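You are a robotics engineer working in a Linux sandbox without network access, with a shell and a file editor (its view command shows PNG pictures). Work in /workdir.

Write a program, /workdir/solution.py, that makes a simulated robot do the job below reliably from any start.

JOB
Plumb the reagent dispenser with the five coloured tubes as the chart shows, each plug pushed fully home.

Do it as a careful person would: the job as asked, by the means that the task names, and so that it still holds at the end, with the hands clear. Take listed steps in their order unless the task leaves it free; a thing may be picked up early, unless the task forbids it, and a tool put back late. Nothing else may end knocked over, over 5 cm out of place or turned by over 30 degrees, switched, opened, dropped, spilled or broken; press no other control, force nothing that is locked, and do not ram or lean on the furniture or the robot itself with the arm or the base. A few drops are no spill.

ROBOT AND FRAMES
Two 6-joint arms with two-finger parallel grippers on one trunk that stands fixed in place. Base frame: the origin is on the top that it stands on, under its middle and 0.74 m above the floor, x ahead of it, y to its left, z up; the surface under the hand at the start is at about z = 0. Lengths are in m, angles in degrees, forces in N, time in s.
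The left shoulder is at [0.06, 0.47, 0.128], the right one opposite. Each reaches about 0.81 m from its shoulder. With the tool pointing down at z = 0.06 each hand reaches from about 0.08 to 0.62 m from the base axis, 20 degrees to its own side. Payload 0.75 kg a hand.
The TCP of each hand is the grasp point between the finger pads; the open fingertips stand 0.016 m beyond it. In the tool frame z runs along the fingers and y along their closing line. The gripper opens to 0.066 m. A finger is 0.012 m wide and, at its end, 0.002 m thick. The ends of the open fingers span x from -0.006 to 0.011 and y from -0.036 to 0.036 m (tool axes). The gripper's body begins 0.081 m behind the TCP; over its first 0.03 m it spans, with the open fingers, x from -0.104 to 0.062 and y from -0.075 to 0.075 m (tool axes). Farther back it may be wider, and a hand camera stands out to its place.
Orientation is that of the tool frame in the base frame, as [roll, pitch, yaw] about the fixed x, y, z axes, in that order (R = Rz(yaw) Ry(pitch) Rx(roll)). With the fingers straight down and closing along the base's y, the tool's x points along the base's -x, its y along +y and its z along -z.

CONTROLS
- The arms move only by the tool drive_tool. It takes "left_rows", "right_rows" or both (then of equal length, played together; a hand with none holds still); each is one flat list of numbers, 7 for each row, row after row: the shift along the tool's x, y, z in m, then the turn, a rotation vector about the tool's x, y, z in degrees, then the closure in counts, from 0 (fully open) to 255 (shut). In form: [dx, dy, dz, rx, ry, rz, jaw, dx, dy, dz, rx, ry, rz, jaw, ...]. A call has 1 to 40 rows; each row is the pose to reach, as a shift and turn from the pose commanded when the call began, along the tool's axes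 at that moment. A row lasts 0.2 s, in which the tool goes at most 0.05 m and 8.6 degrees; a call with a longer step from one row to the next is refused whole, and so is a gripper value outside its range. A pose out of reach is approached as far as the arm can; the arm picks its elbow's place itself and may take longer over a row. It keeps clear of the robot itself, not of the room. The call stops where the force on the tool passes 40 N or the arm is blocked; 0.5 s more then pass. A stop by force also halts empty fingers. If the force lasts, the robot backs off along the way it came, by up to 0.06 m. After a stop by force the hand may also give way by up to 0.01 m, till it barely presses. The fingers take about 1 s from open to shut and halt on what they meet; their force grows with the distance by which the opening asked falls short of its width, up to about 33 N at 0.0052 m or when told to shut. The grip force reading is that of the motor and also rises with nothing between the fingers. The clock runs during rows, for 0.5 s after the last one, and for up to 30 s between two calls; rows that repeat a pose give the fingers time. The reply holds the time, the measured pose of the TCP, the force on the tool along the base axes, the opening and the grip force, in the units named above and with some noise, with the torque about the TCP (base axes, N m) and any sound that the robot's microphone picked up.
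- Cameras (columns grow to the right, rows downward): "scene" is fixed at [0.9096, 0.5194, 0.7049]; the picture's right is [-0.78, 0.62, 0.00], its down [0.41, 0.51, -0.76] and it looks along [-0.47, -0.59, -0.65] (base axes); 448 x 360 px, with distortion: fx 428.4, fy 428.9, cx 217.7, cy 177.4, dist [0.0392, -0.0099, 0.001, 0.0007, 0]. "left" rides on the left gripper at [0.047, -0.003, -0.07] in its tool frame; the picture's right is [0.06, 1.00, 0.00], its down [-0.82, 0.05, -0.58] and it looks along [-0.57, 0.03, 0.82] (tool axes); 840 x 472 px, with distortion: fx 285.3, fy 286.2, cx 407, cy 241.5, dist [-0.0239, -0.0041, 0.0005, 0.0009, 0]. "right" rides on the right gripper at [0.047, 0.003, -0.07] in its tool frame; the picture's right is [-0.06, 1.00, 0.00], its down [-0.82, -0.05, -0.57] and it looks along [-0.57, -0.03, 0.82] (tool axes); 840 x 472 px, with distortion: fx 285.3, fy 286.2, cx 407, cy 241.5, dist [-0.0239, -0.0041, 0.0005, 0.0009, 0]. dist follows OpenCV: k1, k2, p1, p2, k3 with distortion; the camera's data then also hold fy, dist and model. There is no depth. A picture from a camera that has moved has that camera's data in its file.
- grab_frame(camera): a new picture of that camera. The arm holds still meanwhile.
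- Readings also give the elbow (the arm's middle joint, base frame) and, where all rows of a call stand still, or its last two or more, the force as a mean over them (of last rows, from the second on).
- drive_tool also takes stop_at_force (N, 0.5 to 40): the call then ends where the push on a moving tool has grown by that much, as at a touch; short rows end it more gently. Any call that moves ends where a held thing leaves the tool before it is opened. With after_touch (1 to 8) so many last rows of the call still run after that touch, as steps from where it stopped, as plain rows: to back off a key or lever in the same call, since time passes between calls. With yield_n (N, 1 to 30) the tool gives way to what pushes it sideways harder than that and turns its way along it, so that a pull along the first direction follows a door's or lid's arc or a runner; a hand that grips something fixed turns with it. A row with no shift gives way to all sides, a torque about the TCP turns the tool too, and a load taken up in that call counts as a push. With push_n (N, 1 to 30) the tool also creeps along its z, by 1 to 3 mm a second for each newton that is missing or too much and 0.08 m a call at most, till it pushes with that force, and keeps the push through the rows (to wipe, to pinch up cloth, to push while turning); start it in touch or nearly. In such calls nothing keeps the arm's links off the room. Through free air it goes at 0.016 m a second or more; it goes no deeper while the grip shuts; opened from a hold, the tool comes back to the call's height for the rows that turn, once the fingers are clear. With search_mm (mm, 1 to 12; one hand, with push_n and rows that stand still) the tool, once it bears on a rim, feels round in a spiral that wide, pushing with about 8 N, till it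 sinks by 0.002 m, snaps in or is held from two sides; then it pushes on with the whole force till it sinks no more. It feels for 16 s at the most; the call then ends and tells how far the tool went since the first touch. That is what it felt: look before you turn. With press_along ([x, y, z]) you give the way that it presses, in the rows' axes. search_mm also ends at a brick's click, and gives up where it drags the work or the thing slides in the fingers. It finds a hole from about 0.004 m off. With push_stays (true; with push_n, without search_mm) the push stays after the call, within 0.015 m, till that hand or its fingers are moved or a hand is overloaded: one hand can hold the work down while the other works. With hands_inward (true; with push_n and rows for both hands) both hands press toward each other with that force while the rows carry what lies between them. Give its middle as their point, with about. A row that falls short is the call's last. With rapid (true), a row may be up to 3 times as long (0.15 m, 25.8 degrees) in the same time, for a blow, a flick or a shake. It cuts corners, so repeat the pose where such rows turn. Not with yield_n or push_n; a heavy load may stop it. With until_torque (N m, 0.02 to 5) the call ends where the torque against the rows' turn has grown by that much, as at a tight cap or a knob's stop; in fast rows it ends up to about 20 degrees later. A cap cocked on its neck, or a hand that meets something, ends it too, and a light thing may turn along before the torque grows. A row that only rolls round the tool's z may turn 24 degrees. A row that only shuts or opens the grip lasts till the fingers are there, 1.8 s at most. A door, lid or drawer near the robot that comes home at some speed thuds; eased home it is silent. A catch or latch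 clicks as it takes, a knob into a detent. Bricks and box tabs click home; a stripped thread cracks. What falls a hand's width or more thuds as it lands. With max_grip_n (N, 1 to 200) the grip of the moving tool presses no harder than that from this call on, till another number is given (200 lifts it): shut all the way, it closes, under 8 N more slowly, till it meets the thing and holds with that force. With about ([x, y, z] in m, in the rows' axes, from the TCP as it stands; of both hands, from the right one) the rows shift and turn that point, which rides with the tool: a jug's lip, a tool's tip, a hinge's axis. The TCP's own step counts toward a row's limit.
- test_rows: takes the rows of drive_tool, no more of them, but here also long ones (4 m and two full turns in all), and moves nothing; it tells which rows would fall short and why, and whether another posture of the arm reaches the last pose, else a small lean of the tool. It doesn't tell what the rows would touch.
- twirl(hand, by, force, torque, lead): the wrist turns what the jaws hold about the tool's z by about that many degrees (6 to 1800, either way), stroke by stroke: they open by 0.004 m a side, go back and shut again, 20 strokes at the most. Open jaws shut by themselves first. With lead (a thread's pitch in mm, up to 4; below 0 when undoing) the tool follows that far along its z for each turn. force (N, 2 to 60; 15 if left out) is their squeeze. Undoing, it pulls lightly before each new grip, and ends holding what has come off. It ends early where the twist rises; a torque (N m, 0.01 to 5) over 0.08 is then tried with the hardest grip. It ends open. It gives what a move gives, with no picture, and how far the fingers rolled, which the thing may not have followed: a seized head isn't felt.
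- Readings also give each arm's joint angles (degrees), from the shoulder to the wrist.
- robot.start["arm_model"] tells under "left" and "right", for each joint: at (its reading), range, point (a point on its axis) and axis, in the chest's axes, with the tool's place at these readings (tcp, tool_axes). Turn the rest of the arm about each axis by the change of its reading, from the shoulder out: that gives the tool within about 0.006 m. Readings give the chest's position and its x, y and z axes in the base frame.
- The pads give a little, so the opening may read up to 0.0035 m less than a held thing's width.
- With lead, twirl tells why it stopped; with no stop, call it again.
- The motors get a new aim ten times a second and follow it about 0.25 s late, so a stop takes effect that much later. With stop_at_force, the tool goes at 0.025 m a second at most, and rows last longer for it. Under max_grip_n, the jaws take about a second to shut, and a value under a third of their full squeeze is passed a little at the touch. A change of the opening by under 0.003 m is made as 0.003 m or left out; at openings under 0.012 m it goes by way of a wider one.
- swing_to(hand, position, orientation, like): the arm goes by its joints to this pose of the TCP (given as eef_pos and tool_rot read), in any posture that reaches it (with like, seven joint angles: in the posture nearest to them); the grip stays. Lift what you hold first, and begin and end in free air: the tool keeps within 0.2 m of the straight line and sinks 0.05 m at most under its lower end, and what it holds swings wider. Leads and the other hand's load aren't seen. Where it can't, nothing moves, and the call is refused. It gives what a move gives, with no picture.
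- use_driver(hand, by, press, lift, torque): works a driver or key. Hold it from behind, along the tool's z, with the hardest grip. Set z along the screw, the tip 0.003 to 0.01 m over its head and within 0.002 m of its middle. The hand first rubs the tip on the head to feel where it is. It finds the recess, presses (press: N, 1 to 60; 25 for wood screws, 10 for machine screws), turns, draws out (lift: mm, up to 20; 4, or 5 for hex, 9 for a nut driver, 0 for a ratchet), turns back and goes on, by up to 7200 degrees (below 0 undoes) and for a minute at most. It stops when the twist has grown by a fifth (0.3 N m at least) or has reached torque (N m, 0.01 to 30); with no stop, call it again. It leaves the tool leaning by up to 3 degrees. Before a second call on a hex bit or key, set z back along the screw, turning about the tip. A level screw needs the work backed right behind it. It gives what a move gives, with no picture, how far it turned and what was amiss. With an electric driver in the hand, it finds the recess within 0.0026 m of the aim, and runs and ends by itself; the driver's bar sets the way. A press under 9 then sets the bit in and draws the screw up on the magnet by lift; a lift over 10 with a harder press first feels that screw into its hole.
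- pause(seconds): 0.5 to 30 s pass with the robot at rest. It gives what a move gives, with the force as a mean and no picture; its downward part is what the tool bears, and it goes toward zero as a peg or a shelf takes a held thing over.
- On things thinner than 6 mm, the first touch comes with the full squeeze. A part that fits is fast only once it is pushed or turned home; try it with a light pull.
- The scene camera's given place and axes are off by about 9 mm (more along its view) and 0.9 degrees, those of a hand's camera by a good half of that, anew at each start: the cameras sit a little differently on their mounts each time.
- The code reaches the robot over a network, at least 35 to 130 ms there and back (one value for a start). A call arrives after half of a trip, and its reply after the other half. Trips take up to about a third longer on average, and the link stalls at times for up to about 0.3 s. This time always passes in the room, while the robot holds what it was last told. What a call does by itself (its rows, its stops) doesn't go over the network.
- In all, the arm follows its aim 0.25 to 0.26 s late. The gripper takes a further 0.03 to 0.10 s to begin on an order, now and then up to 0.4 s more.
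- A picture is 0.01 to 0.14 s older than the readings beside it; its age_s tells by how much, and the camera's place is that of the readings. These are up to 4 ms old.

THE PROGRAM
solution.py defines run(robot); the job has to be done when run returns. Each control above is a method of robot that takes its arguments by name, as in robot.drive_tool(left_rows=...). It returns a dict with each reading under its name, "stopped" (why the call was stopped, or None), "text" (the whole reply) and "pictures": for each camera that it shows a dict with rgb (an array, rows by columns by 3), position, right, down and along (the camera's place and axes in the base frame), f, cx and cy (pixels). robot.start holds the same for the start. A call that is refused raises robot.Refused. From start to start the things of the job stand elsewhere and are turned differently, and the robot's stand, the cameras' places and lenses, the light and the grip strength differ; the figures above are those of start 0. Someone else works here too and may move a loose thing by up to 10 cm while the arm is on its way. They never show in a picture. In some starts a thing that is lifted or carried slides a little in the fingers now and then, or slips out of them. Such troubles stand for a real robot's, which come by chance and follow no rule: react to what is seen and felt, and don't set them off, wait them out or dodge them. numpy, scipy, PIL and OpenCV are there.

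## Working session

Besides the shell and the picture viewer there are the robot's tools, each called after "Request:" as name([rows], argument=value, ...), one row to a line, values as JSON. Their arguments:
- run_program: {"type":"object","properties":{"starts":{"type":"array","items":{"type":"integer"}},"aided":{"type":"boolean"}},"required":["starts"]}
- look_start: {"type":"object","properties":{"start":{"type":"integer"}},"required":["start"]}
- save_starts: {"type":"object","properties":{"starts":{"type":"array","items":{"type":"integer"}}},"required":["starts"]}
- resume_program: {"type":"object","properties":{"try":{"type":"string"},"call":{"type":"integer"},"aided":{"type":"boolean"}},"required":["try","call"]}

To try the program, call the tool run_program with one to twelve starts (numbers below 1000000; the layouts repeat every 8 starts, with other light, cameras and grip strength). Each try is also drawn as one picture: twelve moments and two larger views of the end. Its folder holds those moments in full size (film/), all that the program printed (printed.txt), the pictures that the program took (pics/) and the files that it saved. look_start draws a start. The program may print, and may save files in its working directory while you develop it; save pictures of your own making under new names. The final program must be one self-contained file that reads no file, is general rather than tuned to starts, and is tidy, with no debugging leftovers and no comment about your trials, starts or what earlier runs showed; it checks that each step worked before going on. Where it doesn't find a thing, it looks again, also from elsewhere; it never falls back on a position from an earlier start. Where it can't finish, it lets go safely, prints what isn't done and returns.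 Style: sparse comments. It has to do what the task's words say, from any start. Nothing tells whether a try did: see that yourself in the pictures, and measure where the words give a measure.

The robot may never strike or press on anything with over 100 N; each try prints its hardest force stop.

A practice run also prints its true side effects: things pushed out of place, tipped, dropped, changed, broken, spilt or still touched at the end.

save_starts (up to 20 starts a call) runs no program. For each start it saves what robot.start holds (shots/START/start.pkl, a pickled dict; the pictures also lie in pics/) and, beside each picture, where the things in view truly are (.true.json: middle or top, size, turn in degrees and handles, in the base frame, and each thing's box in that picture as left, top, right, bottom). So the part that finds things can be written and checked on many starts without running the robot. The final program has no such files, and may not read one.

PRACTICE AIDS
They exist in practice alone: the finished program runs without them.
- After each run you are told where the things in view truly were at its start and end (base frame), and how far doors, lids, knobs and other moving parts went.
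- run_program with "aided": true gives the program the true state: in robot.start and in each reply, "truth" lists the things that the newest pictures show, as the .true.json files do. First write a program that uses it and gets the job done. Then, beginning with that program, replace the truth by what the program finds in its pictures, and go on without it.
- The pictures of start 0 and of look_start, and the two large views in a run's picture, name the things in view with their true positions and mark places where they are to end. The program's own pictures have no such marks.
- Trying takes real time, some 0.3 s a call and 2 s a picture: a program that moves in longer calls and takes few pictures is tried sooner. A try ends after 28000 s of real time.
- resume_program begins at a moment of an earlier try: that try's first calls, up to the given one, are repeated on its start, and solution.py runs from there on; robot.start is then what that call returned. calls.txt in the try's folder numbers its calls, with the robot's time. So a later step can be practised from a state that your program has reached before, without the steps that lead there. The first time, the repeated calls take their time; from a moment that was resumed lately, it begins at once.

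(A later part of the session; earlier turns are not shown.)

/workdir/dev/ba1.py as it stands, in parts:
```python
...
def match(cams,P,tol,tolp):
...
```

View /workdir/tmp/m.png

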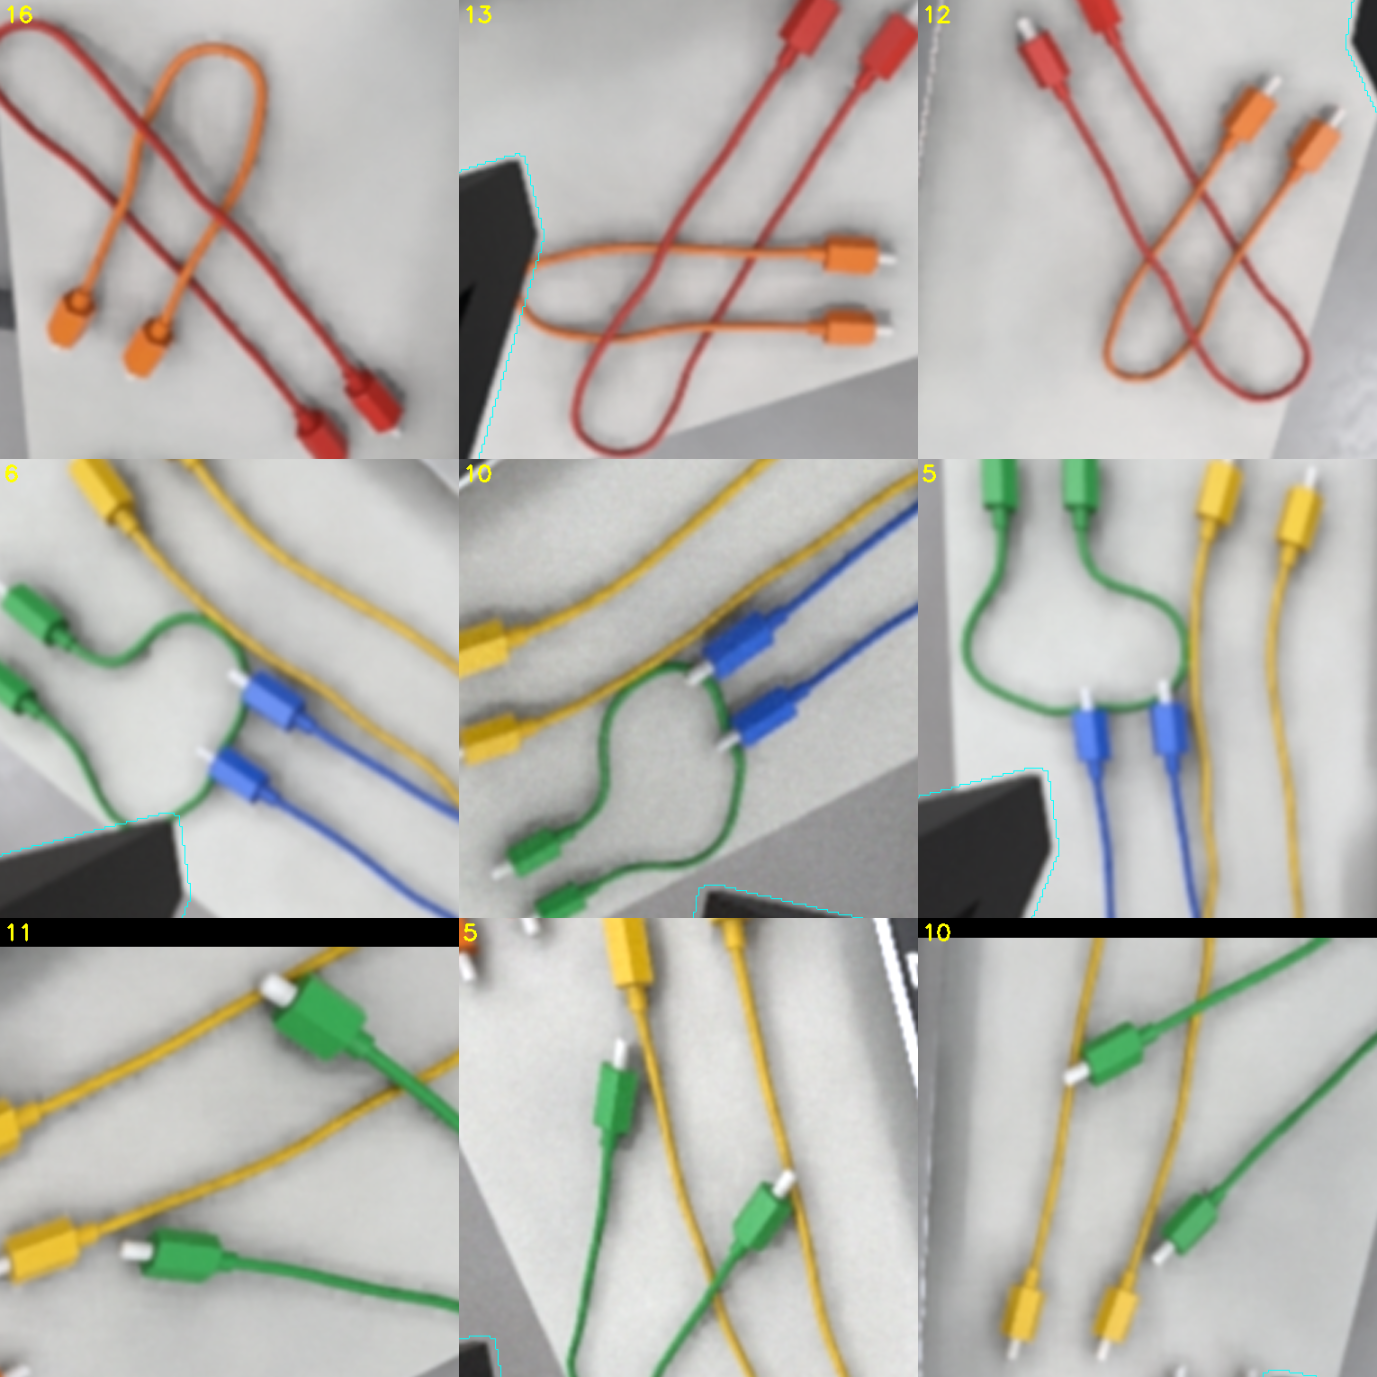

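```bash
cd /workdir/dev; cat > lg.py <<'EOF'
import sys,re,glob
d=glob.glob(f'/workdir/runs/{sys.argv[1]}*')[0]; a,b=int(sys.argv[2]),int(sys.argv[3]); on=False
for l in open(d+'/log.txt'):
    m=re.match(r'## call (\d+)',l)
    if m: on=a<=int(m[1])<=b
    if on and l.strip():
        l=re.sub(r'\s+',' ',l).replace('[ ','[').replace(' ]',']').replace("'",'').replace('advance, ','')
        print(l[:250])
EOF
python lg.py 031_start12 150 420
```

```text
## call 155 t=265 cpu=61 yellow seated [] held [l, r] unsure [] 
 held l 51 gap 0.0147 pad [-0.3 0.1 -1.7] lean 51.3 chg 0.9 4.5 0.81 
 port valve 3 hd 60 fix [0. -0.6 0.6 0.2 -0.1 -0.3] 41 0.72 tip [0.8 0.2 2.9] tilt 4.0 
 [1N 9.8] [4N 7.8] held l 52 gap 0.0147 pad [-0.6 0.1 -1.6] lean 51.9 chg 0.3 0.5 0.77 
 [8N 4.8] [11N 0.9 snap] [0N 0.9] home valve 3 53 1.4 true [-0.6] d13 e18 
## call 170 t=292 cpu=66 yellow seated [valve 3] held [r] unsure [] 
 held r 54 gap 0.013 pad [0.1 -0.1 0.2] lean 43.8 chg 0.1 1.9 0.85 
 port bottle B hd -175 fix [0. -0.5 -0.1 0.2 0.2 0.1] 45 0.62 tip [1.2 0.1 4.8] tilt 1.8 
 [1N 10.8] [4N 8.6] held r 55 gap 0.013 pad [1. -0.1 -0.3] lean 37.7 chg 1.0 6.1 0.52 
 [8N 6.2] [11N 6.3] [14N 6.3] [17N 6.1] [20N 5.7] [23N -0.8 snap] [0N -0.9] home bottle B 56 0.9 true [-0.6] d12 e32 
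 traced [57, 58, 59, 60, 61, 62] {red: 655, yellow: 783} cpu 6 
## call 207 t=364 cpu=75 blue seated [] held [] unsure [] 
 follow 65 [-0.2 1. 0.5 -1.1 0.1 0.3] tilt 90 
 follow 66 [-0.3 0.3 0.1 0. -0.1 -0.3] tilt 90 
 held l 67 gap 0.0147 pad [0.6 0.3 -1.3] lean 53.4 chg 1.6 0.4 0.74 
## call 223 t=387 cpu=77 blue seated [] held [l] unsure [] 
 hanging want [0.14 0. 0.1] at [0.163 0.007 0.11] held l [0.147 -0.036 0.388] [0.15 -0.58 0.8] tilt 14 cost 2.1 
 follow 70 [-2.4 -1.8 1.2 13.1 -1.8 -53.5] tilt 13 
 follow 71 [2.5 -0.4 -3.1 0.3 1.4 -0.3] tilt 12 
 TROUBLE 238 the fingers did not close on the plug [([0.195, -0.004, 0.102], -110.0, 13), ([0.147, -0.037, 0.389], -81.0, 145)] [catch, close_in, grab] 
## call 239 t=412 cpu=81 blue seated [] held [l] unsure [] 
 hanging want [0.14 0. 0.1] at [0.162 0.005 0.102] held l [0.15 -0.032 0.387] [0.15 -0.58 0.8] tilt 5 cost 4.6 
 hanging want [0.14 0. 0.1] at [0.139 -0.001 0.104] held l [0.126 -0.039 0.386] [0.15 -0.58 0.8] tilt 12 cost 2.2 
 follow 76 [-1.5 -0.7 -0.1 -2.9 -0.6 11.8] tilt 13 
 <drag r c256 291 deepest 13> follow 77 [-0.1 0.3 -0.7 -0.1 1.2 -0.2] tilt 12 
 TROUBLE 261 the fingers did not close on the plug [([0.165, -0.003, 0.1], -108.0, 13), ([0.124, -0.04, 0.388], -81.0, 145)] [catch, close_in, grab] 
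## call 262 t=451 cpu=88 blue seated [] held [l] unsure [] STUCK 
## call 265 t=458 cpu=88 blue seated [] held [] unsure [] 
 follow 80 [-0.7 0.8 1.2 -1. 1.8 -0.4] tilt 90 
 follow 81 [0.6 0.3 0. -0.1 0.3 0.] tilt 90 
 held l 82 gap 0.0147 pad [1.7 0.1 0.3] lean 54.8 chg 2.3 2.0 0.75 
## call 281 t=483 cpu=91 blue seated [] held [l] unsure [] 
 hanging want [0.14 0. 0.1] at [0.112 -0.004 0.105] held l [0.148 -0.035 0.387] [0.17 -0.55 0.82] tilt 11 cost 1.8 
 follow 85 [0.8 0.6 -0.3 -1.3 0.1 -3.1] tilt 12 
 follow 86 [-0.2 0.1 0.5 0.5 -0.8 0.3] tilt 11 
 <drag r c294 107 deepest 7> held l 87 gap 0.0147 pad [1.8 0.2 0.1] lean 54.3 chg 0.2 0.5 0.7 
 held r 88 gap 0.0141 pad [-0.4 0. -0.7] lean 53.5 chg 0.5 0.7 0.77 
## call 299 t=506 cpu=95 blue seated [] held [l, r] unsure [] 
 <drag l c299 604 deepest 11> <drag l c301 547 deepest 11> <drag l c302 244 deepest 10> held l 89 gap 0.0146 pad [3.2 0.2 0.1] lean 58.1 chg 1.5 5.7 0.35 0.24 0.31 0.35 0.22 0.29 0.37 
 port valve 1 hd 95 fix [-0.2 0.5 0.3 0. 0. -0.1] 1 0.5 tip [1. 0.5 9.4] tilt 5.0 
 <drag l c304 124 deepest 11> held l 90 gap 0.0146 pad [3.7 -2.1 2.] lean 102.4 chg 2.7 44.5 0.32 0.4 0.38 0.33 0.42 0.4 0.68 
 port valve 1 hd 88 fix [0.2 -0.8 -0.6 0. -0.1 -0.1] 0 0.0 tip [-13.3 5.8 8.6] tilt 44.4 
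 <drag l c307 408 deepest 6> <drag l c308 694 deepest 11> 
 TROUBLE 310 the arm was stopped: stopped in row 7 (left hand): the arm was blocked (hand on something outside); the commanded pose is now the measured one [([0.015, -0.065, 0.146], -82.0, 45), ([-0.03, -0.156, 0.158], -57.0, 2)] [insert, find_bore, 
## call 310 t=530 cpu=100 blue seated [] held [l, r] unsure [] 
## call 313 t=539 cpu=102 blue seated [] held [r] unsure [] 
 hanging want [0.14 -0.06 0.07] at [0.192 -0.062 0.087] held r [0.186 -0.122 0.321] [0.6 -0.8 -0.01] tilt 47 cost 4.5 
 hanging want [0.14 -0.03 0.07] at [0.139 -0.032 0.069] held r [0.132 -0.087 0.304] [0.6 -0.8 -0.01] tilt 48 cost 2.8 
 follow 95 [-0.7 2.5 1.7 -18.5 0.9 -12.4] tilt 46 
 follow 96 [-0. 0.2 -0.5 -11.5 1.2 -10.] tilt 45 
 held l 97 gap 0.0147 pad [-0.3 0.2 -3.6] lean 69.0 chg 2.2 0.9 0.78 
 held r 98 gap 0.0139 pad [0.3 0.2 -1.] lean 54.0 chg 0.8 0.7 0.81 
## call 337 t=584 cpu=109 blue seated [] held [l, r] unsure [] 
## call 339 t=587 cpu=109 blue seated [] held [r] unsure [] 
 hanging want [0.11 -0.03 0.07] at [0.158 -0.034 0.088] held r [0.156 -0.093 0.322] [0.59 -0.81 -0.01] tilt 52 cost 4.3 
 hanging want [0.14 -0.03 0.07] at [0.146 -0.028 0.072] held r [0.137 -0.085 0.305] [0.6 -0.8 -0.01] tilt 49 cost 2.7 
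 follow 103 [-2.1 1. 0.3 4.3 -3. 7.9] tilt 47 
 follow 104 [-0.2 0.4 0.1 8.4 -1. 7.8] tilt 47 
 held l 105 gap 0.0147 pad [-1.7 0.3 0.3] lean 69.7 chg 1.1 0.3 0.83 
 held r 106 gap 0.0138 pad [0.5 0.2 -1.1] lean 53.9 chg 0.2 0.2 0.82 
## call 363 t=622 cpu=115 blue seated [] held [l, r] unsure [] 
## call 365 t=625 cpu=115 blue seated [] held [r] unsure [] 
 hanging want [0.14 -0.06 0.07] at [0.19 -0.065 0.09] held r [0.186 -0.124 0.325] [0.59 -0.81 -0.] tilt 50 cost 4.6 
 hanging want [0.11 -0.03 0.07] at [0.113 -0.032 0.072] held r [0.104 -0.089 0.305] [0.59 -0.81 -0.01] tilt 51 cost 2.6 
 follow 111 [-2.1 1.5 2.4 -27.4 2.2 -18.5] tilt 48 
 follow 112 [0.1 0.5 0.2 -5. -0.8 -0.5] tilt 47 
 held l 113 gap 0.0144 pad [-1.9 0.3 3.2] lean 71.3 chg 1.4 1.5 0.78 
 held r 114 gap 0.013 pad [-0.3 -0. -1.1] lean 54.4 chg 0.8 0.6 0.8 
## call 389 t=662 cpu=119 blue seated [] held [l, r] unsure [] 
## call 391 t=664 cpu=119 blue seated [] held [r] unsure [] 
 hanging want [0.14 -0.06 0.07] at [0.192 -0.064 0.091] held r [0.186 -0.125 0.322] [0.58 -0.81 -0.] tilt 49 cost 4.5 
 hanging want [0.14 -0.06 0.07] at [0.142 -0.059 0.072] held r [0.133 -0.12 0.303] [0.58 -0.82 -0.] tilt 55 cost 4.4 
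 follow 119 [-0.3 0.3 1.2 9.8 -8.7 13.2] tilt 49 
 follow 120 [-0.2 0.3 0.5 -1.4 -0.8 2.1] tilt 48 
 held l 121 gap 0.0147 pad [-0.6 0.2 -3.8] lean 89.8 chg 1.5 0.3 0.87 
 held r 122 gap 0.013 pad [-0.4 -0. -1.] lean 54.5 chg 0.2 0.6 0.77 
## call 415 t=702 cpu=125 blue seated [] held [l, r] unsure [] 
## call 417 t=705 cpu=125 blue seated [] held [r] unsure [] 
 hanging want [0.14 -0.06 0.07] at [0.191 -0.063 0.09] held r [0.187 -0.125 0.32] [0.58 -0.82 -0.02] tilt 47 cost 6.8 
 hanging want [0.14 -0.06 0.07] at [0.145 -0.06 0.071] held r [0.135 -0.122 0.3] [0.58 -0.81 -0.02] tilt 52 cost 4.3 
 follow 127 [-1. 1.1 0. 10.7 -7. 16.5] tilt 47 
 follow 128 [-0.3 -1.1 0.3 0.4 0.8 -0.8] tilt 48 
 held l 129 gap 0.0142 pad [-0.8 0.3 -1.3] lean 89.7 chg 0.6 0.3 0.88 
 held r 130 gap 0.013 pad [-0.1 0. -1.1] lean 54.4 chg 0.3 0.2 0.79 
```

```bash
cd /workdir/dev; python lg.py 031_start13 140 175 | cut -c1-200; echo ...; python lg.py 031_start13 290 660 | cut -c1-200
```

```text
## call 148 t=258 cpu=55 orange seated [] held [l, r] unsure [] 
 held l 49 gap 0.0129 pad [-0.1 0.1 -0.8] lean 60.0 chg 1.0 7.6 0.63 
 port nozzle hd 75 fix [0.2 -0.7 -0.5 0.1 0.5 -0.3] 19 0.53 tip [-3.7 0.4 4.3] tilt 7.8 
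 held l 50 gap 0.0129 pad [0.8 0.1 -0.8] lean 52.8 chg 1.1 7.2 0.78 
 port nozzle hd 75 fix [0.1 -1.4 -1.5 -0.1 0.4 -0.3] 23 0.55 tip [4.2 0.7 4.3] tilt 7.3 
 held l 51 gap 0.0129 pad [0. -0. -0.7] lean 59.4 chg 0.9 6.5 0.6 
 port nozzle hd 75 fix [0.3 -0.9 -0.3 0.2 0.4 -0.3] 19 0.54 tip [-4.5 0.5 4.4] tilt 6.5 
 held l 52 gap 0.0129 pad [0.7 0. -0.8] lean 54.1 chg 0.8 5.2 0.74 
 port nozzle hd 75 fix [-0.3 -1.3 -1.5 -0.1 0.4 -0.3] 24 0.57 tip [3.8 -0.2 3.3] tilt 5.5 
 TROUBLE 161 the plug could not be lined up with nozzle [([0.0, 0.22, 0.148], -76.0, 3), ([0.0, 0.141, 0.11], -100.0, 2)] [insert, find_bore, align] 
## call 161 t=275 cpu=57 orange seated [] held [l, r] unsure [] 
 held l 53 gap 0.0129 pad [0.5 0.1 -0.7] lean 52.9 chg 0.2 1.2 0.67 
 port nozzle hd 75 fix [-0.1 -1.5 -1.7 -0. 0.4 -0.2] 21 0.54 tip [2.2 -0.3 3.6] tilt 1.5 
 [1N 11.4] [4N 9.4] held l 54 gap 0.0129 pad [-0.2 0.1 -0.8] lean 61.0 chg 0.7 8.0 0.65 
 [8N 5.2] [11N 4.8] [14N 1.3 snap] [0N 1.4] home nozzle 55 0.2 true [-0.6] d12 e10 
...
## call 296 t=515 cpu=82 green seated [] held [] unsure [] 
 follow 90 [-0.4 0.1 -0.4 0.6 0.7 1.3] tilt 90 
 follow 91 [0.1 -0.1 0.2 0.4 -0.1 0.2] tilt 90 
 held r 92 gap 0.0148 pad [1.6 -0. -3.6] lean 103.6 chg 0.6 1.8 0.85 
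## call 312 t=541 cpu=83 green seated [] held [r] unsure [] 
 hanging want [0.17 0.06 0.07] at [0.159 0.049 0.104] held r [0.097 0.04 0.309] [-0.97 -0.22 0.05] tilt 13 cost 1.0 
 follow 95 [0.2 0.4 0.5 -1.9 1.4 -8.8] tilt 15 
 follow 96 [1.1 -1.7 4. 0.7 -2.7 -12.6] tilt 12 
 held l 97 gap 0.0148 pad [-1.6 -0. -3.] lean 53.5 chg 2.0 0.8 0.84 
 held r 98 gap 0.0148 pad [1.9 -0.1 -3.4] lean 103.8 chg 0.3 0.3 0.79 
## call 328 t=568 cpu=87 green seated [] held [l, r] unsure [] 
 <drag r c328 660 deepest 8> 
## call 331 t=578 cpu=89 green seated [] held [l] unsure [] 
 hanging want [0.17 0.06 0.07] at [0.188 0.08 0.097] held l [0.218 0.126 0.307] [0.59 0.8 -0.01] tilt 20 cost 3.6 
 hanging want [0.11 0.06 0.07] at [0.112 0.061 0.069] held l [0.138 0.105 0.281] [0.6 0.8 -0.02] tilt 33 cost 3.2 
 <drag r c346 6880 deepest 26> 
 TROUBLE 349 the plug is no longer where it was [([0.139, 0.105, 0.283], 145.0, 90), ([0.103, 0.08, 0.084], 176.0, 21)] [catch, close_in] 
## call 349 t=634 cpu=97 green seated [] held [l] unsure [] 
 hanging want [0.11 0.06 0.07] at [0.121 0.076 0.099] held l [0.158 0.125 0.308] [0.6 0.8 -0.02] tilt 35 cost 3.4 
 <drag r c357 2235 deepest 12> follow 106 [2.5 1.9 -1.4 1.1 -12.1 0.5] tilt 27 
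 follow 107 [0.3 -0.3 0.2 1.9 1.1 3.1] tilt 26 
 held l 108 gap 0.0148 pad [-1. -0. -3.4] lean 55.4 chg 0.6 2.0 0.75 
 held r 109 gap 0.0144 pad [0.9 -0.1 6.1] lean 71.5 chg 8.1 1.3 0.87 
## call 367 t=664 cpu=103 green seated [] held [l, r] unsure [] 
## call 369 t=668 cpu=103 green seated [] held [l] unsure [] 
 hanging want [0.11 0.06 0.07] at [0.126 0.079 0.105] held l [0.153 0.124 0.306] [0.57 0.82 -0.] tilt 38 cost 4.9 
 hanging want [0.11 0.06 0.07] at [0.102 0.056 0.063] held l [0.136 0.103 0.27] [0.57 0.82 -0.] tilt 29 cost 2.9 
 follow 114 [-3. 6.5 -6.1 0. -9.4 -13.9] tilt 23 
 follow 115 [-7.8 25. -18.4 -4.7 -2.3 -9.4] tilt 26 
 TROUBLE 391 the fingers did not close on the plug [([0.137, 0.102, 0.268], 145.0, 90), ([0.071, 0.141, 0.06], -120.0, 18)] [catch, close_in, grab] 
## call 392 t=721 cpu=110 green seated [] held [l] unsure [] 
 hanging want [0.11 0.06 0.07] at [0.124 0.103 0.083] held l [0.155 0.126 0.309] [0.57 0.82 -0.01] tilt 22 cost 3.6 
 hanging want [0.11 0.06 0.07] at [0.102 0.058 0.075] held l [0.14 0.081 0.295] [0.57 0.82 -0.01] tilt 54 cost 6.6 
 hanging want [0.14 0.06 0.07] at [0.142 0.059 0.067] held l [0.18 0.084 0.289] [0.56 0.83 -0.01] tilt 22 cost 3.5 
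 <drag r c412 124 deepest 6> follow 122 [1.9 -0.8 0.6 -5.9 -8. -26.7] tilt 25 
 follow 123 [9.6 12.5 -3. -4.2 -13.1 7.1] tilt 28 
 held l 124 gap 0.0148 pad [-1.2 -0. -3.3] lean 55.0 chg 0.2 0.4 0.85 
 held r 125 gap 0.0141 pad [-4.5 -0. -2.7] lean 55.7 chg 6.7 4.2 0.77 
## call 422 t=803 cpu=124 green seated [] held [l, r] unsure [] 
 held l 126 gap 0.0148 pad [-1.7 0. -3.3] lean 56.1 chg 0.5 1.1 0.88 
 port valve OUT hd 35 fix [-0.9 -0.5 0.3 0.3 -0.4 -0.4] 41 0.82 tip [-1.1 -1.4 1.7] tilt 1.8 
 [1N 9.0] [4N 7.5] held l 127 gap 0.0148 pad [-1.7 0. -3.3] lean 55.5 chg 0.0 0.5 0.75 
 [8N 5.8] [11N 1.3 snap] [0N 1.4] home valve OUT 128 0.9 true [-0.6] d12 e17 
 <drag l c438 160 deepest 8> 
## call 439 t=842 cpu=140 green seated [valve OUT] held [r] unsure [] 
 <drag l c439 569 deepest 10> held r 129 gap 0.0141 pad [-4.4 -0. -2.6] lean 54.2 chg 0.1 1.5 0.77 
 port pump IN hd -145 fix [0.6 -0.5 -0.3 0.2 0.1 0.] 33 0.65 tip [1.5 0.7 4.8] tilt 1.8 
 [1N 10.5] [4N 8.1] held r 130 gap 0.0141 pad [-4.1 -0.1 -2.5] lean 51.4 chg 0.4 2.9 0.68 
 [8N 4.7] [11N 0.6 snap] [0N 0.8] home pump IN 131 1.0 true [-0.6] d12 e23 
 <drag r c456 393 deepest 8> 
 traced [132, 133, 134, 135, 136, 137] {blue: 646, orange: 747, red: 463, green: 538} cpu 6 
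## call 472 t=912 cpu=150 yellow seated [] held [] unsure [] 
 follow 140 [0. 0.1 0. 0.2 1.4 -0.1] tilt 90 
 <drag r c480 230 deepest 13> follow 141 [0.2 0.4 0.1 0.1 0. -0.2] tilt 90 
 <drag r c482 423 deepest 13> <drag r c485 508 deepest 13> held r 142 gap 0.0148 pad [-0.3 -0. -1.4] lean 91.1 chg 1.2 1.4 0.84 
## call 487 t=938 cpu=153 yellow seated [] held [r] unsure [] 
 hanging want [0.14 -0.06 0.07] at [0.165 -0.053 0.054] held r [0.139 -0.14 0.43] [-0.03 -1. -0.01] tilt 5 cost 4.4 
 hanging want [0.11 -0.09 0.1] at [0.103 -0.094 0.097] held r [0.084 -0.177 0.477] [-0.03 -1. -0.01] tilt 2 cost 0.7 
 follow 147 [0.5 -1.4 -0.5 -1.3 -1.9 2.7] tilt 4 
 follow 148 [-0.2 1.3 0.5 -1.5 -0.1 0.2] tilt 4 
 held l 149 gap 0.0141 pad [-1.4 0.1 -1.9] lean 51.9 chg 1.7 1.1 0.91 
 held r 150 gap 0.0148 pad [-0.6 -0. -1.6] lean 91.2 chg 0.3 0.1 0.88 
## call 509 t=976 cpu=160 yellow seated [] held [l, r] unsure [] 
## call 512 t=984 cpu=160 yellow seated [] held [l] unsure [] 
 hanging want [0.14 0.06 0.07] at [0.204 0.021 0.012] held l [0.084 0.019 0.438] [-0.78 -0.6 0.17] tilt 38 cost 8.5 
 hanging want [0.14 0.06 0.07] at [0.084 0.069 0.156] held l [0.02 0.059 0.526] [-0.78 -0.6 0.16] tilt 22 cost 1.3 
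 follow 155 [1.3 1. -1.2 0.2 1.1 5.3] tilt 21 
 follow 156 [-0.2 -0.2 0.1 -1. 1.6 -0.5] tilt 22 
 held l 157 gap 0.0137 pad [-1. 0.2 -2.2] lean 54.6 chg 0.4 2.7 0.77 
 held r 158 gap 0.0148 pad [-0.8 -0.1 -0.1] lean 53.1 chg 1.0 0.4 0.92 
## call 538 t=1026 cpu=167 yellow seated [] held [l, r] unsure [] 
## call 541 t=1036 cpu=168 yellow seated [] held [r] unsure [] 
 hanging want [0.14 -0.06 0.07] at [0.173 -0.051 0.105] held r [0.188 -0.123 0.429] [0.6 -0.8 -0.] tilt 75 cost 7.2 
 hanging want [0.17 -0.03 0.1] at [0.167 -0.031 0.097] held r [0.183 -0.1 0.423] [0.6 -0.8 -0.] tilt 80 cost 7.2 
 hanging want [0.14 -0.06 0.07] at [0.143 -0.055 0.07] held r [0.137 -0.13 0.396] [0.38 -0.92 -0.01] tilt 77 cost 7.6 
 follow 165 [-0.8 2.1 1.2 -2.1 -22.9 5.6] tilt 77 
 follow 166 [0.2 0.8 0.6 0.1 -0.8 0.6] tilt 78 
 held l 167 gap 0.0148 pad [-1.2 0. -1.5] lean 115.9 chg 0.5 1.0 0.87 
 held r 168 gap 0.0148 pad [-0.6 -0.1 -0.2] lean 53.2 chg 0.2 0.3 0.96 
## call 572 t=1086 cpu=176 yellow seated [] held [l, r] unsure [] 
## call 574 t=1089 cpu=176 yellow seated [] held [r] unsure [] 
 hanging want [0.14 -0.06 0.07] at [0.164 -0.054 0.107] held r [0.166 -0.127 0.436] [0.35 -0.92 0.15] tilt 79 cost 7.2 
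 hanging want [0.17 -0.06 0.1] at [0.164 -0.055 0.105] held r [0.172 -0.134 0.43] [0.35 -0.93 0.15] tilt 81 cost 7.3 
 hanging want [0.14 -0.03 0.07] at [0.146 -0.032 0.065] held r [0.148 -0.107 0.394] [0.35 -0.92 0.16] tilt 81 cost 7.4 
 follow 175 [0.4 0.1 -1. -0.5 -2.7 1.1] tilt 80 
 follow 176 [-0.3 0.8 0.7 -0. 1. -0.1] tilt 80 
 held l 177 gap 0.0144 pad [-0.2 -0. -0.8] lean 114.0 chg 0.6 0.9 0.72 
 held r 178 gap 0.0148 pad [-1. -0. -0.1] lean 53.6 chg 0.5 0.4 0.95 
## call 604 t=1136 cpu=183 yellow seated [] held [l, r] unsure [] 
## call 606 t=1140 cpu=183 yellow seated [] held [r] unsure [] 
 hanging want [0.14 -0.06 0.07] at [0.165 -0.052 0.106] held r [0.165 -0.129 0.439] [0.34 -0.93 0.15] tilt 81 cost 7.2 
 hanging want [0.14 -0.09 0.1] at [0.144 -0.09 0.106] held r [0.14 -0.168 0.434] [0.34 -0.93 0.15] tilt 82 cost 7.5 
 hanging want [0.17 -0.06 0.07] at [0.167 -0.069 0.066] held r [0.166 -0.139 0.398] [0.34 -0.93 0.15] tilt 68 cost 7.2 
 follow 185 [-0.4 -0.9 0.2 11.7 -26. 10.4] tilt 77 
 follow 186 [-0.6 1.5 1. 1.2 0. -0.] tilt 78 
 TROUBLE 631 a pose is out of reach [([0.164, -0.067, 0.067], 162.0, 78), ([0.169, -0.141, 0.399], -159.0, 98)] [catch, close_in, settle, slide, straight] 
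## call 631 t=1187 cpu=191 yellow seated [] held [r] unsure [] 
 hanging want [0.14 -0.09 0.1] at [0.169 -0.086 0.135] held r [0.166 -0.159 0.468] [0.34 -0.93 0.15] tilt 79 cost 7.6 
 hanging want [0.14 -0.06 0.07] at [0.134 -0.06 0.073] held r [0.136 -0.134 0.402] [0.34 -0.93 0.15] tilt 82 cost 8.3 
 hanging want [0.14 -0.09 0.1] at [0.144 -0.088 0.099] held r [0.143 -0.165 0.429] [0.35 -0.93 0.14] tilt 79 cost 7.9 
 follow 193 [0. -1.4 -1.7 -2.2 19.7 -4.4] tilt 79 
 follow 194 [-0.3 0.9 1. 0.4 0.5 0.1] tilt 80 
 held l 195 gap 0.0144 pad [-0.1 -0. -2.] lean 114.7 chg 0.7 0.1 0.93 
 held r 196 gap 0.0148 pad [-0.8 -0.1 -0.2] lean 52.9 chg 0.3 0.7 0.96 
## call 660 t=1234 cpu=197 yellow seated [] held [l, r] unsure [] 
```

```bash
cd /workdir; ls; wc -l src/*.py dev/*.py; ls tries 2>/dev/null | tail -5
```

```text
dev
pics
runs
shots
solution.py
src
start0
tmp
   305 src/p1_geom.py
    44 src/p2_model.py
   392 src/p3_vision.py
   224 src/p4_plugs.py
   209 src/p5_arm.py
   170 src/p6_room.py
   210 src/p7_survey.py
   157 src/p8_plan.py
   501 src/p9_job.py
    21 dev/ba0.py
    70 dev/ba1.py
    78 dev/ba2.py
    25 dev/cam.py
    28 dev/ch1.py
    36 dev/collect.py
     4 dev/core.py
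    12 dev/draw.py
     7 dev/e1.py
    15 dev/e10.py
    17 dev/e2.py
    18 dev/e3.py
    20 dev/e4.py
    22 dev/e5.py
     9 dev/e6.py
     5 dev/e7.py
    27 dev/e8.py
    12 dev/e9.py
     5 dev/ed.py
    24 dev/fr2.py
    21 dev/fs.py
    43 dev/fs2.py
     6 dev/full.py
    21 dev/ke.py
    21 dev/ke2.py
    49 dev/kin.py
    63 dev/lab.py
    18 dev/lay.py
     8 dev/lg.py
    29 dev/lib0.py
    17 dev/mont.py
    18 dev/mv.py
     9 dev/pics.py
    14 dev/plot.py
     7 dev/r1.py
    22 dev/reach.py
    42 dev/rec.py
   109 dev/spy.py
    15 dev/t1.py
    12 dev/t10.py
    11 dev/t11.py
    22 dev/t12.py
     8 dev/t13.py
     8 dev/t14.py
    50 dev/t15.py
    39 dev/t16.py
    39 dev/t17.py
    50 dev/t18.py
    10 dev/t19.py
    13 dev/t2.py
    10 dev/t20.py
    12 dev/t21.py
    19 dev/t22.py
    16 dev/t23.py
    25 dev/t24.py
     5 dev/t25.py
    22 dev/t26.py
     8 dev/t27.py
     9 dev/t28.py
    11 dev/t29.py
    15 dev/t3.py
     5 dev/t30.py
    19 dev/t4.py
    16 dev/t5.py
    12 dev/t6.py
     5 dev/t7.py
    31 dev/t8.py
     8 dev/t9.py
    22 dev/tl.py
  3731 total
```

```bash
cd /workdir; cat src/p1_geom.py src/p2_model.py
```

```text
"""Plumbs the reagent dispenser: five tubes, ten plugs, each pushed home and checked by eye."""
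import collections
import contextlib
import copy
import itertools

import cv2
import numpy as np
from scipy import ndimage
from scipy.optimize import least_squares
from scipy.spatial.distance import cdist
from scipy.spatial.transform import Rotation

UP = np.array([0.0, 0.0, 1.0])
SIDES = ("left", "right")


# ---------------------------------------------------------------- geometry

def unit(v):
    v = np.asarray(v, float)
    return v / np.maximum(np.linalg.norm(v, axis=-1, keepdims=True), 1e-12)


def norm(v):
    return np.linalg.norm(v, axis=-1)


def turn(vector):
    return Rotation.from_rotvec(vector).as_matrix()


def turn_vector(matrix):
    return Rotation.from_matrix(matrix).as_rotvec()


def about(axis, degrees):
    a = np.radians(degrees)
    i, j = (axis + 1) % 3, (axis + 2) % 3
    m = np.zeros(np.shape(a) + (3, 3))
    m[..., axis, axis] = 1
    m[..., i, i] = m[..., j, j] = np.cos(a)
    m[..., j, i] = np.sin(a)
    m[..., i, j] = -np.sin(a)
    return m


def rx(degrees):
    return about(0, degrees)


def ry(degrees):
    return about(1, degrees)


def rz(degrees):
    return about(2, degrees)


def apply(matrix, v):
    return np.einsum("...ij,...j->...i", matrix, v)


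def heading(v):
    return np.degrees(np.arctan2(v[..., 1], v[..., 0]))


def level(degrees):
    return rz(degrees)[..., 0]


def wrap(degrees):
    return (degrees + 180) % 360 - 180


def angle(a, b):
    return np.degrees(np.arccos(np.clip(np.sum(unit(a) * unit(b), -1), -1, 1)))


def orthonormal(matrix):
    u, _, v = np.linalg.svd(matrix)
    return u @ v


def grid(**ranges):
    mesh = np.meshgrid(*ranges.values(), indexing="ij")
    return {name: m.ravel().astype(float) for name, m in zip(ranges, mesh)}


def dense(corners, step):
    """The corners with even steps of at most this size between them."""
    return np.concatenate([corners[:1]] + [np.linspace(a, b, int(np.abs(b - a).max() / step) + 2)[1:] for a, b in zip(corners, corners[1:])])


class Pose:
    """A rigid frame, or an array of them."""

    def __init__(self, p=(0, 0, 0), R=np.eye(3)):
        self.p, self.R = np.asarray(p, float), np.asarray(R, float)

    def __matmul__(self, other):
        return Pose(self.p + apply(self.R, other.p), self.R @ other.R)

    def __getitem__(self, index):
        return Pose(self.p[index], self.R[index])

    def inverse(self):
        back = np.swapaxes(self.R, -1, -2)
        return Pose(-apply(back, self.p), back)

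    def out(self, points):
        return self.p + np.asarray(points, float) @ self.R.T

    def into(self, points):
        return (np.asarray(points, float) - self.p) @ self.R

    def shifted(self, v):
        return Pose(self.p + v, self.R)

    def back(self, metres):
        return Pose(self.p - metres * self.R[..., 2], self.R)

    def nudged(self, step):
        return Pose(self.p + step[:3], turn(step[3:6]) @ self.R)

    def step_to(self, other):
        return np.r_[other.p - self.p, turn_vector(other.R @ self.R.T)]

    def line_to(self, other, shift=0.01, degrees=3.0):
        step = self.step_to(other)
        count = int(np.ceil(max(norm(step[:3]) / shift, np.degrees(norm(step[3:])) / degrees, 1)))
        part = np.arange(1, count + 1)[:, None] / count
        return Pose(self.p + part * step[:3], turn(part * step[3:]) @ self.R)


class Box:
    def __init__(self, x, y, z, frame=Pose()):
        self.lo, self.hi = np.array([x, y, z], float).T
        self.frame = frame

    def placed(self, frame):
        return Box(*zip(self.lo, self.hi), frame @ self.frame)

    def distance(self, points):
        d = np.abs(self.frame.into(points) - (self.lo + self.hi) / 2) - (self.hi - self.lo) / 2
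        return norm(np.maximum(d, 0)) + np.minimum(d.max(-1), 0)

    def hides(self, eye, points):
        o = self.frame.into(eye)
        d = self.frame.into(points) - o
        d = np.where(np.abs(d) < 1e-9, 1e-9, d)
        a, b = (self.lo + 5e-4 - o) / d, (self.hi - 5e-4 - o) / d
        near, far = np.minimum(a, b).max(-1), np.maximum(a, b).min(-1)
        return (near < far) & (near < 1) & (far > 0)


class Post:
    """A cylinder along the z axis of its frame."""

    def __init__(self, xy, radius, z, frame=Pose()):
        self.xy, self.radius, self.z, self.frame = np.array(xy, float), radius, np.array(z, float), frame

    def placed(self, frame):
        return Post(self.xy, self.radius, self.z, frame @ self.frame)

    def distance(self, points):
        p = self.frame.into(points)
        side = norm(p[..., :2] - self.xy) - self.radius
        end = np.maximum(self.z[0] - p[..., 2], p[..., 2] - self.z[1])
        return np.hypot(np.maximum(side, 0), np.maximum(end, 0)) + np.minimum(np.maximum(side, end), 0)

    def hides(self, eye, points):
        o = self.frame.into(eye)
        d = self.frame.into(points) - o
        off = o[:2] - self.xy
        a = np.maximum(np.sum(d[..., :2] ** 2, -1), 1e-12)
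        b = d[..., :2] @ off
        disc = b * b - a * (off @ off - (self.radius - 3e-4) ** 2)
        root = np.sqrt(np.maximum(disc, 0))
        dz = np.where(np.abs(d[..., 2]) < 1e-9, 1e-9, d[..., 2])
        t0, t1 = (self.z[0] + 3e-4 - o[2]) / dz, (self.z[1] - 3e-4 - o[2]) / dz
        near = np.maximum((-b - root) / a, np.minimum(t0, t1))
        far = np.minimum((-b + root) / a, np.maximum(t0, t1))
        return (disc > 0) & (near < far) & (near < 1) & (far > 0)


class Group:
    """Solids inside a box; far from the box, only the box is measured."""

    def __init__(self, box, solids):
        self.box, self.solids = box, solids

    def distance(self, points):
        d = np.array(self.box.distance(points))
        near = d < 0.085
        d[near] = distance_to(self.solids, points[near])
        return d


def distance_to(solids, points):
    d = np.full(np.shape(points)[:-1], 1.0)
    for solid in solids:
        d = np.minimum(d, solid.distance(points))
    return d


def hidden_by(solids, eye, points):
    hidden = np.zeros(np.shape(points)[:-1], bool)
    for solid in solids:
        hidden |= solid.hides(eye, points)
    return hidden


# ---------------------------------------------------------------- arm geometry

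UPPER_ARM = np.array([0.0596, 0.0, 0.3])
FOREARM = 0.3
HAND = 0.2
REAL_JOINTS = [0, 1, 3, 4, 5, 6]
STIFFNESS = np.array([75.0, 170.0, 220.0, 42.0, 52.0, 9.0])
FULL_GAP = 0.066


class Chain:
    """Kinematics of one arm, for arrays of postures; only the wrist-bent-down branch is used."""

    def __init__(self, start, side):
        model = start["arm_model"][side]
        self.sign = np.sign(model["axis"][0][2])
        self.shoulder = Pose(np.array(model["point"][1]) + start["chest position"])
        self.offsets = np.zeros(6)
        self.low, self.high = np.array(model["range"])[REAL_JOINTS].T + [[4.0], [-4.0]]
        self.low[2], self.low[4] = 20.0, 10.0

    def changed(self, shoulder, offsets):
        other = copy.copy(self)
        other.shoulder, other.offsets = shoulder, offsets
        return other

    def links(self, q):
        q = q + self.offsets
        upper = self.shoulder.R @ rz(self.sign * q[..., 0]) @ ry(q[..., 1])
        fore = upper @ ry(q[..., 2])
        R = fore @ rz(self.sign * q[..., 3]) @ ry(q[..., 4]) @ rz(self.sign * q[..., 5])
        elbow = self.shoulder.p + upper @ UPPER_ARM
        wrist = elbow + FOREARM * fore[..., 2]
        return upper, elbow, wrist, Pose(wrist + HAND * R[..., 2], R)

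    def tool(self, q):
        return self.links(q)[-1]

    def solve(self, pose):
        """Joint angles for the pose(s); NaN where out of reach."""
        pose = self.shoulder.inverse() @ pose
        w = pose.p - HAND * pose.R[..., 2]
        upper = norm(UPPER_ARM)
        crank = np.degrees(np.arctan2(UPPER_ARM[0], UPPER_ARM[2]))
        cosine = (np.sum(w * w, -1) - upper ** 2 - FOREARM ** 2) / (2 * upper * FOREARM)
        bend = np.arccos(np.where(np.abs(cosine) < 1, cosine, np.nan))
        lean = np.arctan2(norm(w[..., :2]), w[..., 2]) - np.arctan2(FOREARM * np.sin(bend), upper + FOREARM * np.cos(bend))
        lean, bend = np.degrees(lean) - crank, np.degrees(bend) + crank
        m = np.swapaxes(rz(heading(w)) @ ry(lean + bend), -1, -2) @ pose.R
        return np.stack([self.sign * heading(w), lean, bend,
                         self.sign * np.degrees(np.arctan2(m[..., 1, 2], m[..., 0, 2])),
                         np.degrees(np.arccos(np.clip(m[..., 2, 2], -1, 1))),
                         self.sign * np.degrees(np.arctan2(m[..., 2, 1], -m[..., 2, 0]))], -1) - self.offsets

    def slack(self, q):
        """Degrees to the nearest joint limit."""
        return np.nan_to_num(np.minimum(q - self.low, self.high - q).min(-1), nan=-180.0)

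    def spheres(self, q, gap):
        """Centres and radii of spheres that cover the arm, without the fingertips."""
        upper, elbow, wrist, tool = self.links(q)
        hand, radii = hand_spheres(gap)
        hand = tool.p[..., None, :] + hand @ np.swapaxes(tool.R, -1, -2)
        fore = wrist[..., None, :] + np.linspace(0, 1, 9)[:, None] * (elbow - wrist)[..., None, :]
        rod = self.shoulder.p + np.linspace(0.12, 0.3, 6)[:, None] * upper[..., None, :, 2]
        return np.concatenate([hand, fore, rod], -2), np.r_[radii, [0.04] * 7, 0.05, 0.055, [0.03] * 5, 0.045]

    def slop(self, q):
        """Where the joints come to rest beyond their aim: the sag, and the half width of the friction's dead band."""
        tool = self.tool(q)
        lever = norm((tool.p - 0.1 * tool.R[..., 2] - self.shoulder.p)[..., None, :2])
        sag = np.array([0, 0, 0.53, 0, 0.1, 0]) + lever * [0, 2.15, 0, 0, 0, 0]
        return sag, np.array([0.27, 0, 0.42, 0.17, 0.12, 0.28]) + lever * [0, 1.35, 0, 0, 0, 0]

    def give(self, q, point, force):
        """How far the aims must lead the soft joints for this point of the tool to exert the force."""
        moved = (self.tool(q + 0.01 * np.eye(6)) @ Pose(point)).p - self.tool(q).out(point)
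        return np.degrees(moved @ force / np.radians(0.01) / STIFFNESS)


def hand_spheres(gap):
    parts = []
    for s in (-1, 1):
        for x, y, z, r in ((0.006, 0.008, -0.012, 0.008), (0.009, 0.012, -0.027, 0.011),
                           (0.014, 0.016, -0.043, 0.012), (0.012, 0.016, -0.06, 0.013)):
            parts += [(t * x, s * (gap / 2 + y), z, r) for t in (-1, 1)]
        parts += [(t * 0.016, s * y, -0.084, 0.013) for t in (-1, 1) for y in (0.012, 0.039, 0.066)]
        parts += [(x, s * 0.015, z, 0.015) for x, z in ((-0.092, -0.107), (-0.07, -0.118))]
    parts += [(0.048, 0, -0.081, 0.014), (-0.045, 0, -0.125, 0.015)]
    parts += [(0, 0, z, 0.036) for z in (-0.115, -0.145, -0.172)]
    parts = np.array(parts)
    return parts[:, :3], parts[:, 3]


# ---------------------------------------------------------------- the things, in their own frames

# Dispenser frame: on the table under the row of ports, x to its front, y from the bottles to the nozzle.
PORTS = {"bottle A": (-0.293, 0.119), "bottle B": (-0.225, 0.119), "bottle C": (-0.157, 0.119),
         "valve 1": (-0.072, 0.060), "valve 2": (-0.036, 0.060), "valve 3": (0.0, 0.060), "valve OUT": (0.036, 0.060),
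         "pump IN": (0.102, 0.072), "pump OUT": (0.142, 0.072), "nozzle": (0.222, 0.106)}
COLLAR_RADIUS, COLLAR_HEIGHT, BORE_RADIUS = 0.0095, 0.0055, 0.0033
CAP_RADIUS, CAP_Z = 0.0204, (0.098, 0.1125)
PLATE = Box((-0.045, 0.045), (-0.36, 0.284), (0, 0.005))
VALVE = Box((-0.0305, 0.0305), (-0.0925, 0.056), (0.005, 0.053))
PUMP = Box((-0.0303, 0.0303), (0.08, 0.1643), (0.005, 0.0652))
RACK = Box((-0.03, 0.03), (-0.338, -0.112), (0.005, 0.097))
NOZZLE_HEAD = Box((-0.037, 0.021), (0.202, 0.242), (0.085, 0.1))
NOZZLE_STAND = Box((-0.037, 0.018), (0.206, 0.238), (0.005, 0.085))
CAPS = [Post((0, y), CAP_RADIUS, CAP_Z) for name, (y, _) in PORTS.items() if name.startswith("bottle")]
COLLARS = [Post((0, y), COLLAR_RADIUS, (z - COLLAR_HEIGHT, z)) for y, z in PORTS.values()]
DISPENSER = [PLATE, VALVE, PUMP, RACK, NOZZLE_HEAD, NOZZLE_STAND] + CAPS + COLLARS
BENCH = Box((-0.15, 0.4), (-0.6, 0.6), (-0.1, 0.3))
MAST = Post((0, 0), 0.05, (0, 1.0))

# Chart frame: on the table under the middle of the board's front edge; the print is placed across and up the board.
COLOURS = ("red", "yellow", "blue", "green", "orange")
CHART_FACE = Pose(R=ry(-30))
CHART = [Box((-0.012, 0), (-0.21, 0.21), (0, 0.305), CHART_FACE), Box((-0.195, -0.12), (-0.21, 0.21), (0, 0.2))]
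KEY_ACROSS, KEY_UP = -0.176, (0.121, 0.0975, 0.074, 0.0505, 0.027)
DOTS_ACROSS, DOTS_UP = np.array([-0.1765, -0.1345, -0.0925, -0.046, -0.0125, 0.021, 0.0545, 0.097, 0.131, 0.1795]), 0.191

# Plug frame: in the middle of the hexagonal body, z toward the nose, y through two corners of the hexagon.
BODY_HALF, BODY_RADIUS, BODY_FLAT = 0.0106, 0.0081, 0.007
NOSE = Post((0, 0), 0.0026, (BODY_HALF, 0.0206))
SLEEVE = Post((0, 0), 0.0033, (-0.0187, -BODY_HALF))
TUBE_RADIUS, TAIL = 0.002, -0.035 * UP


def stem(port):
    """A seated plug with the start of its tube."""
    y, z = PORTS[port]
    return [Post((0, y), BODY_RADIUS, (0, z + 2 * BODY_HALF)), Post((0, y), SLEEVE.radius, (0, z + 0.04))]


def mouth(port):
    return np.array([0, *PORTS[port]])
```

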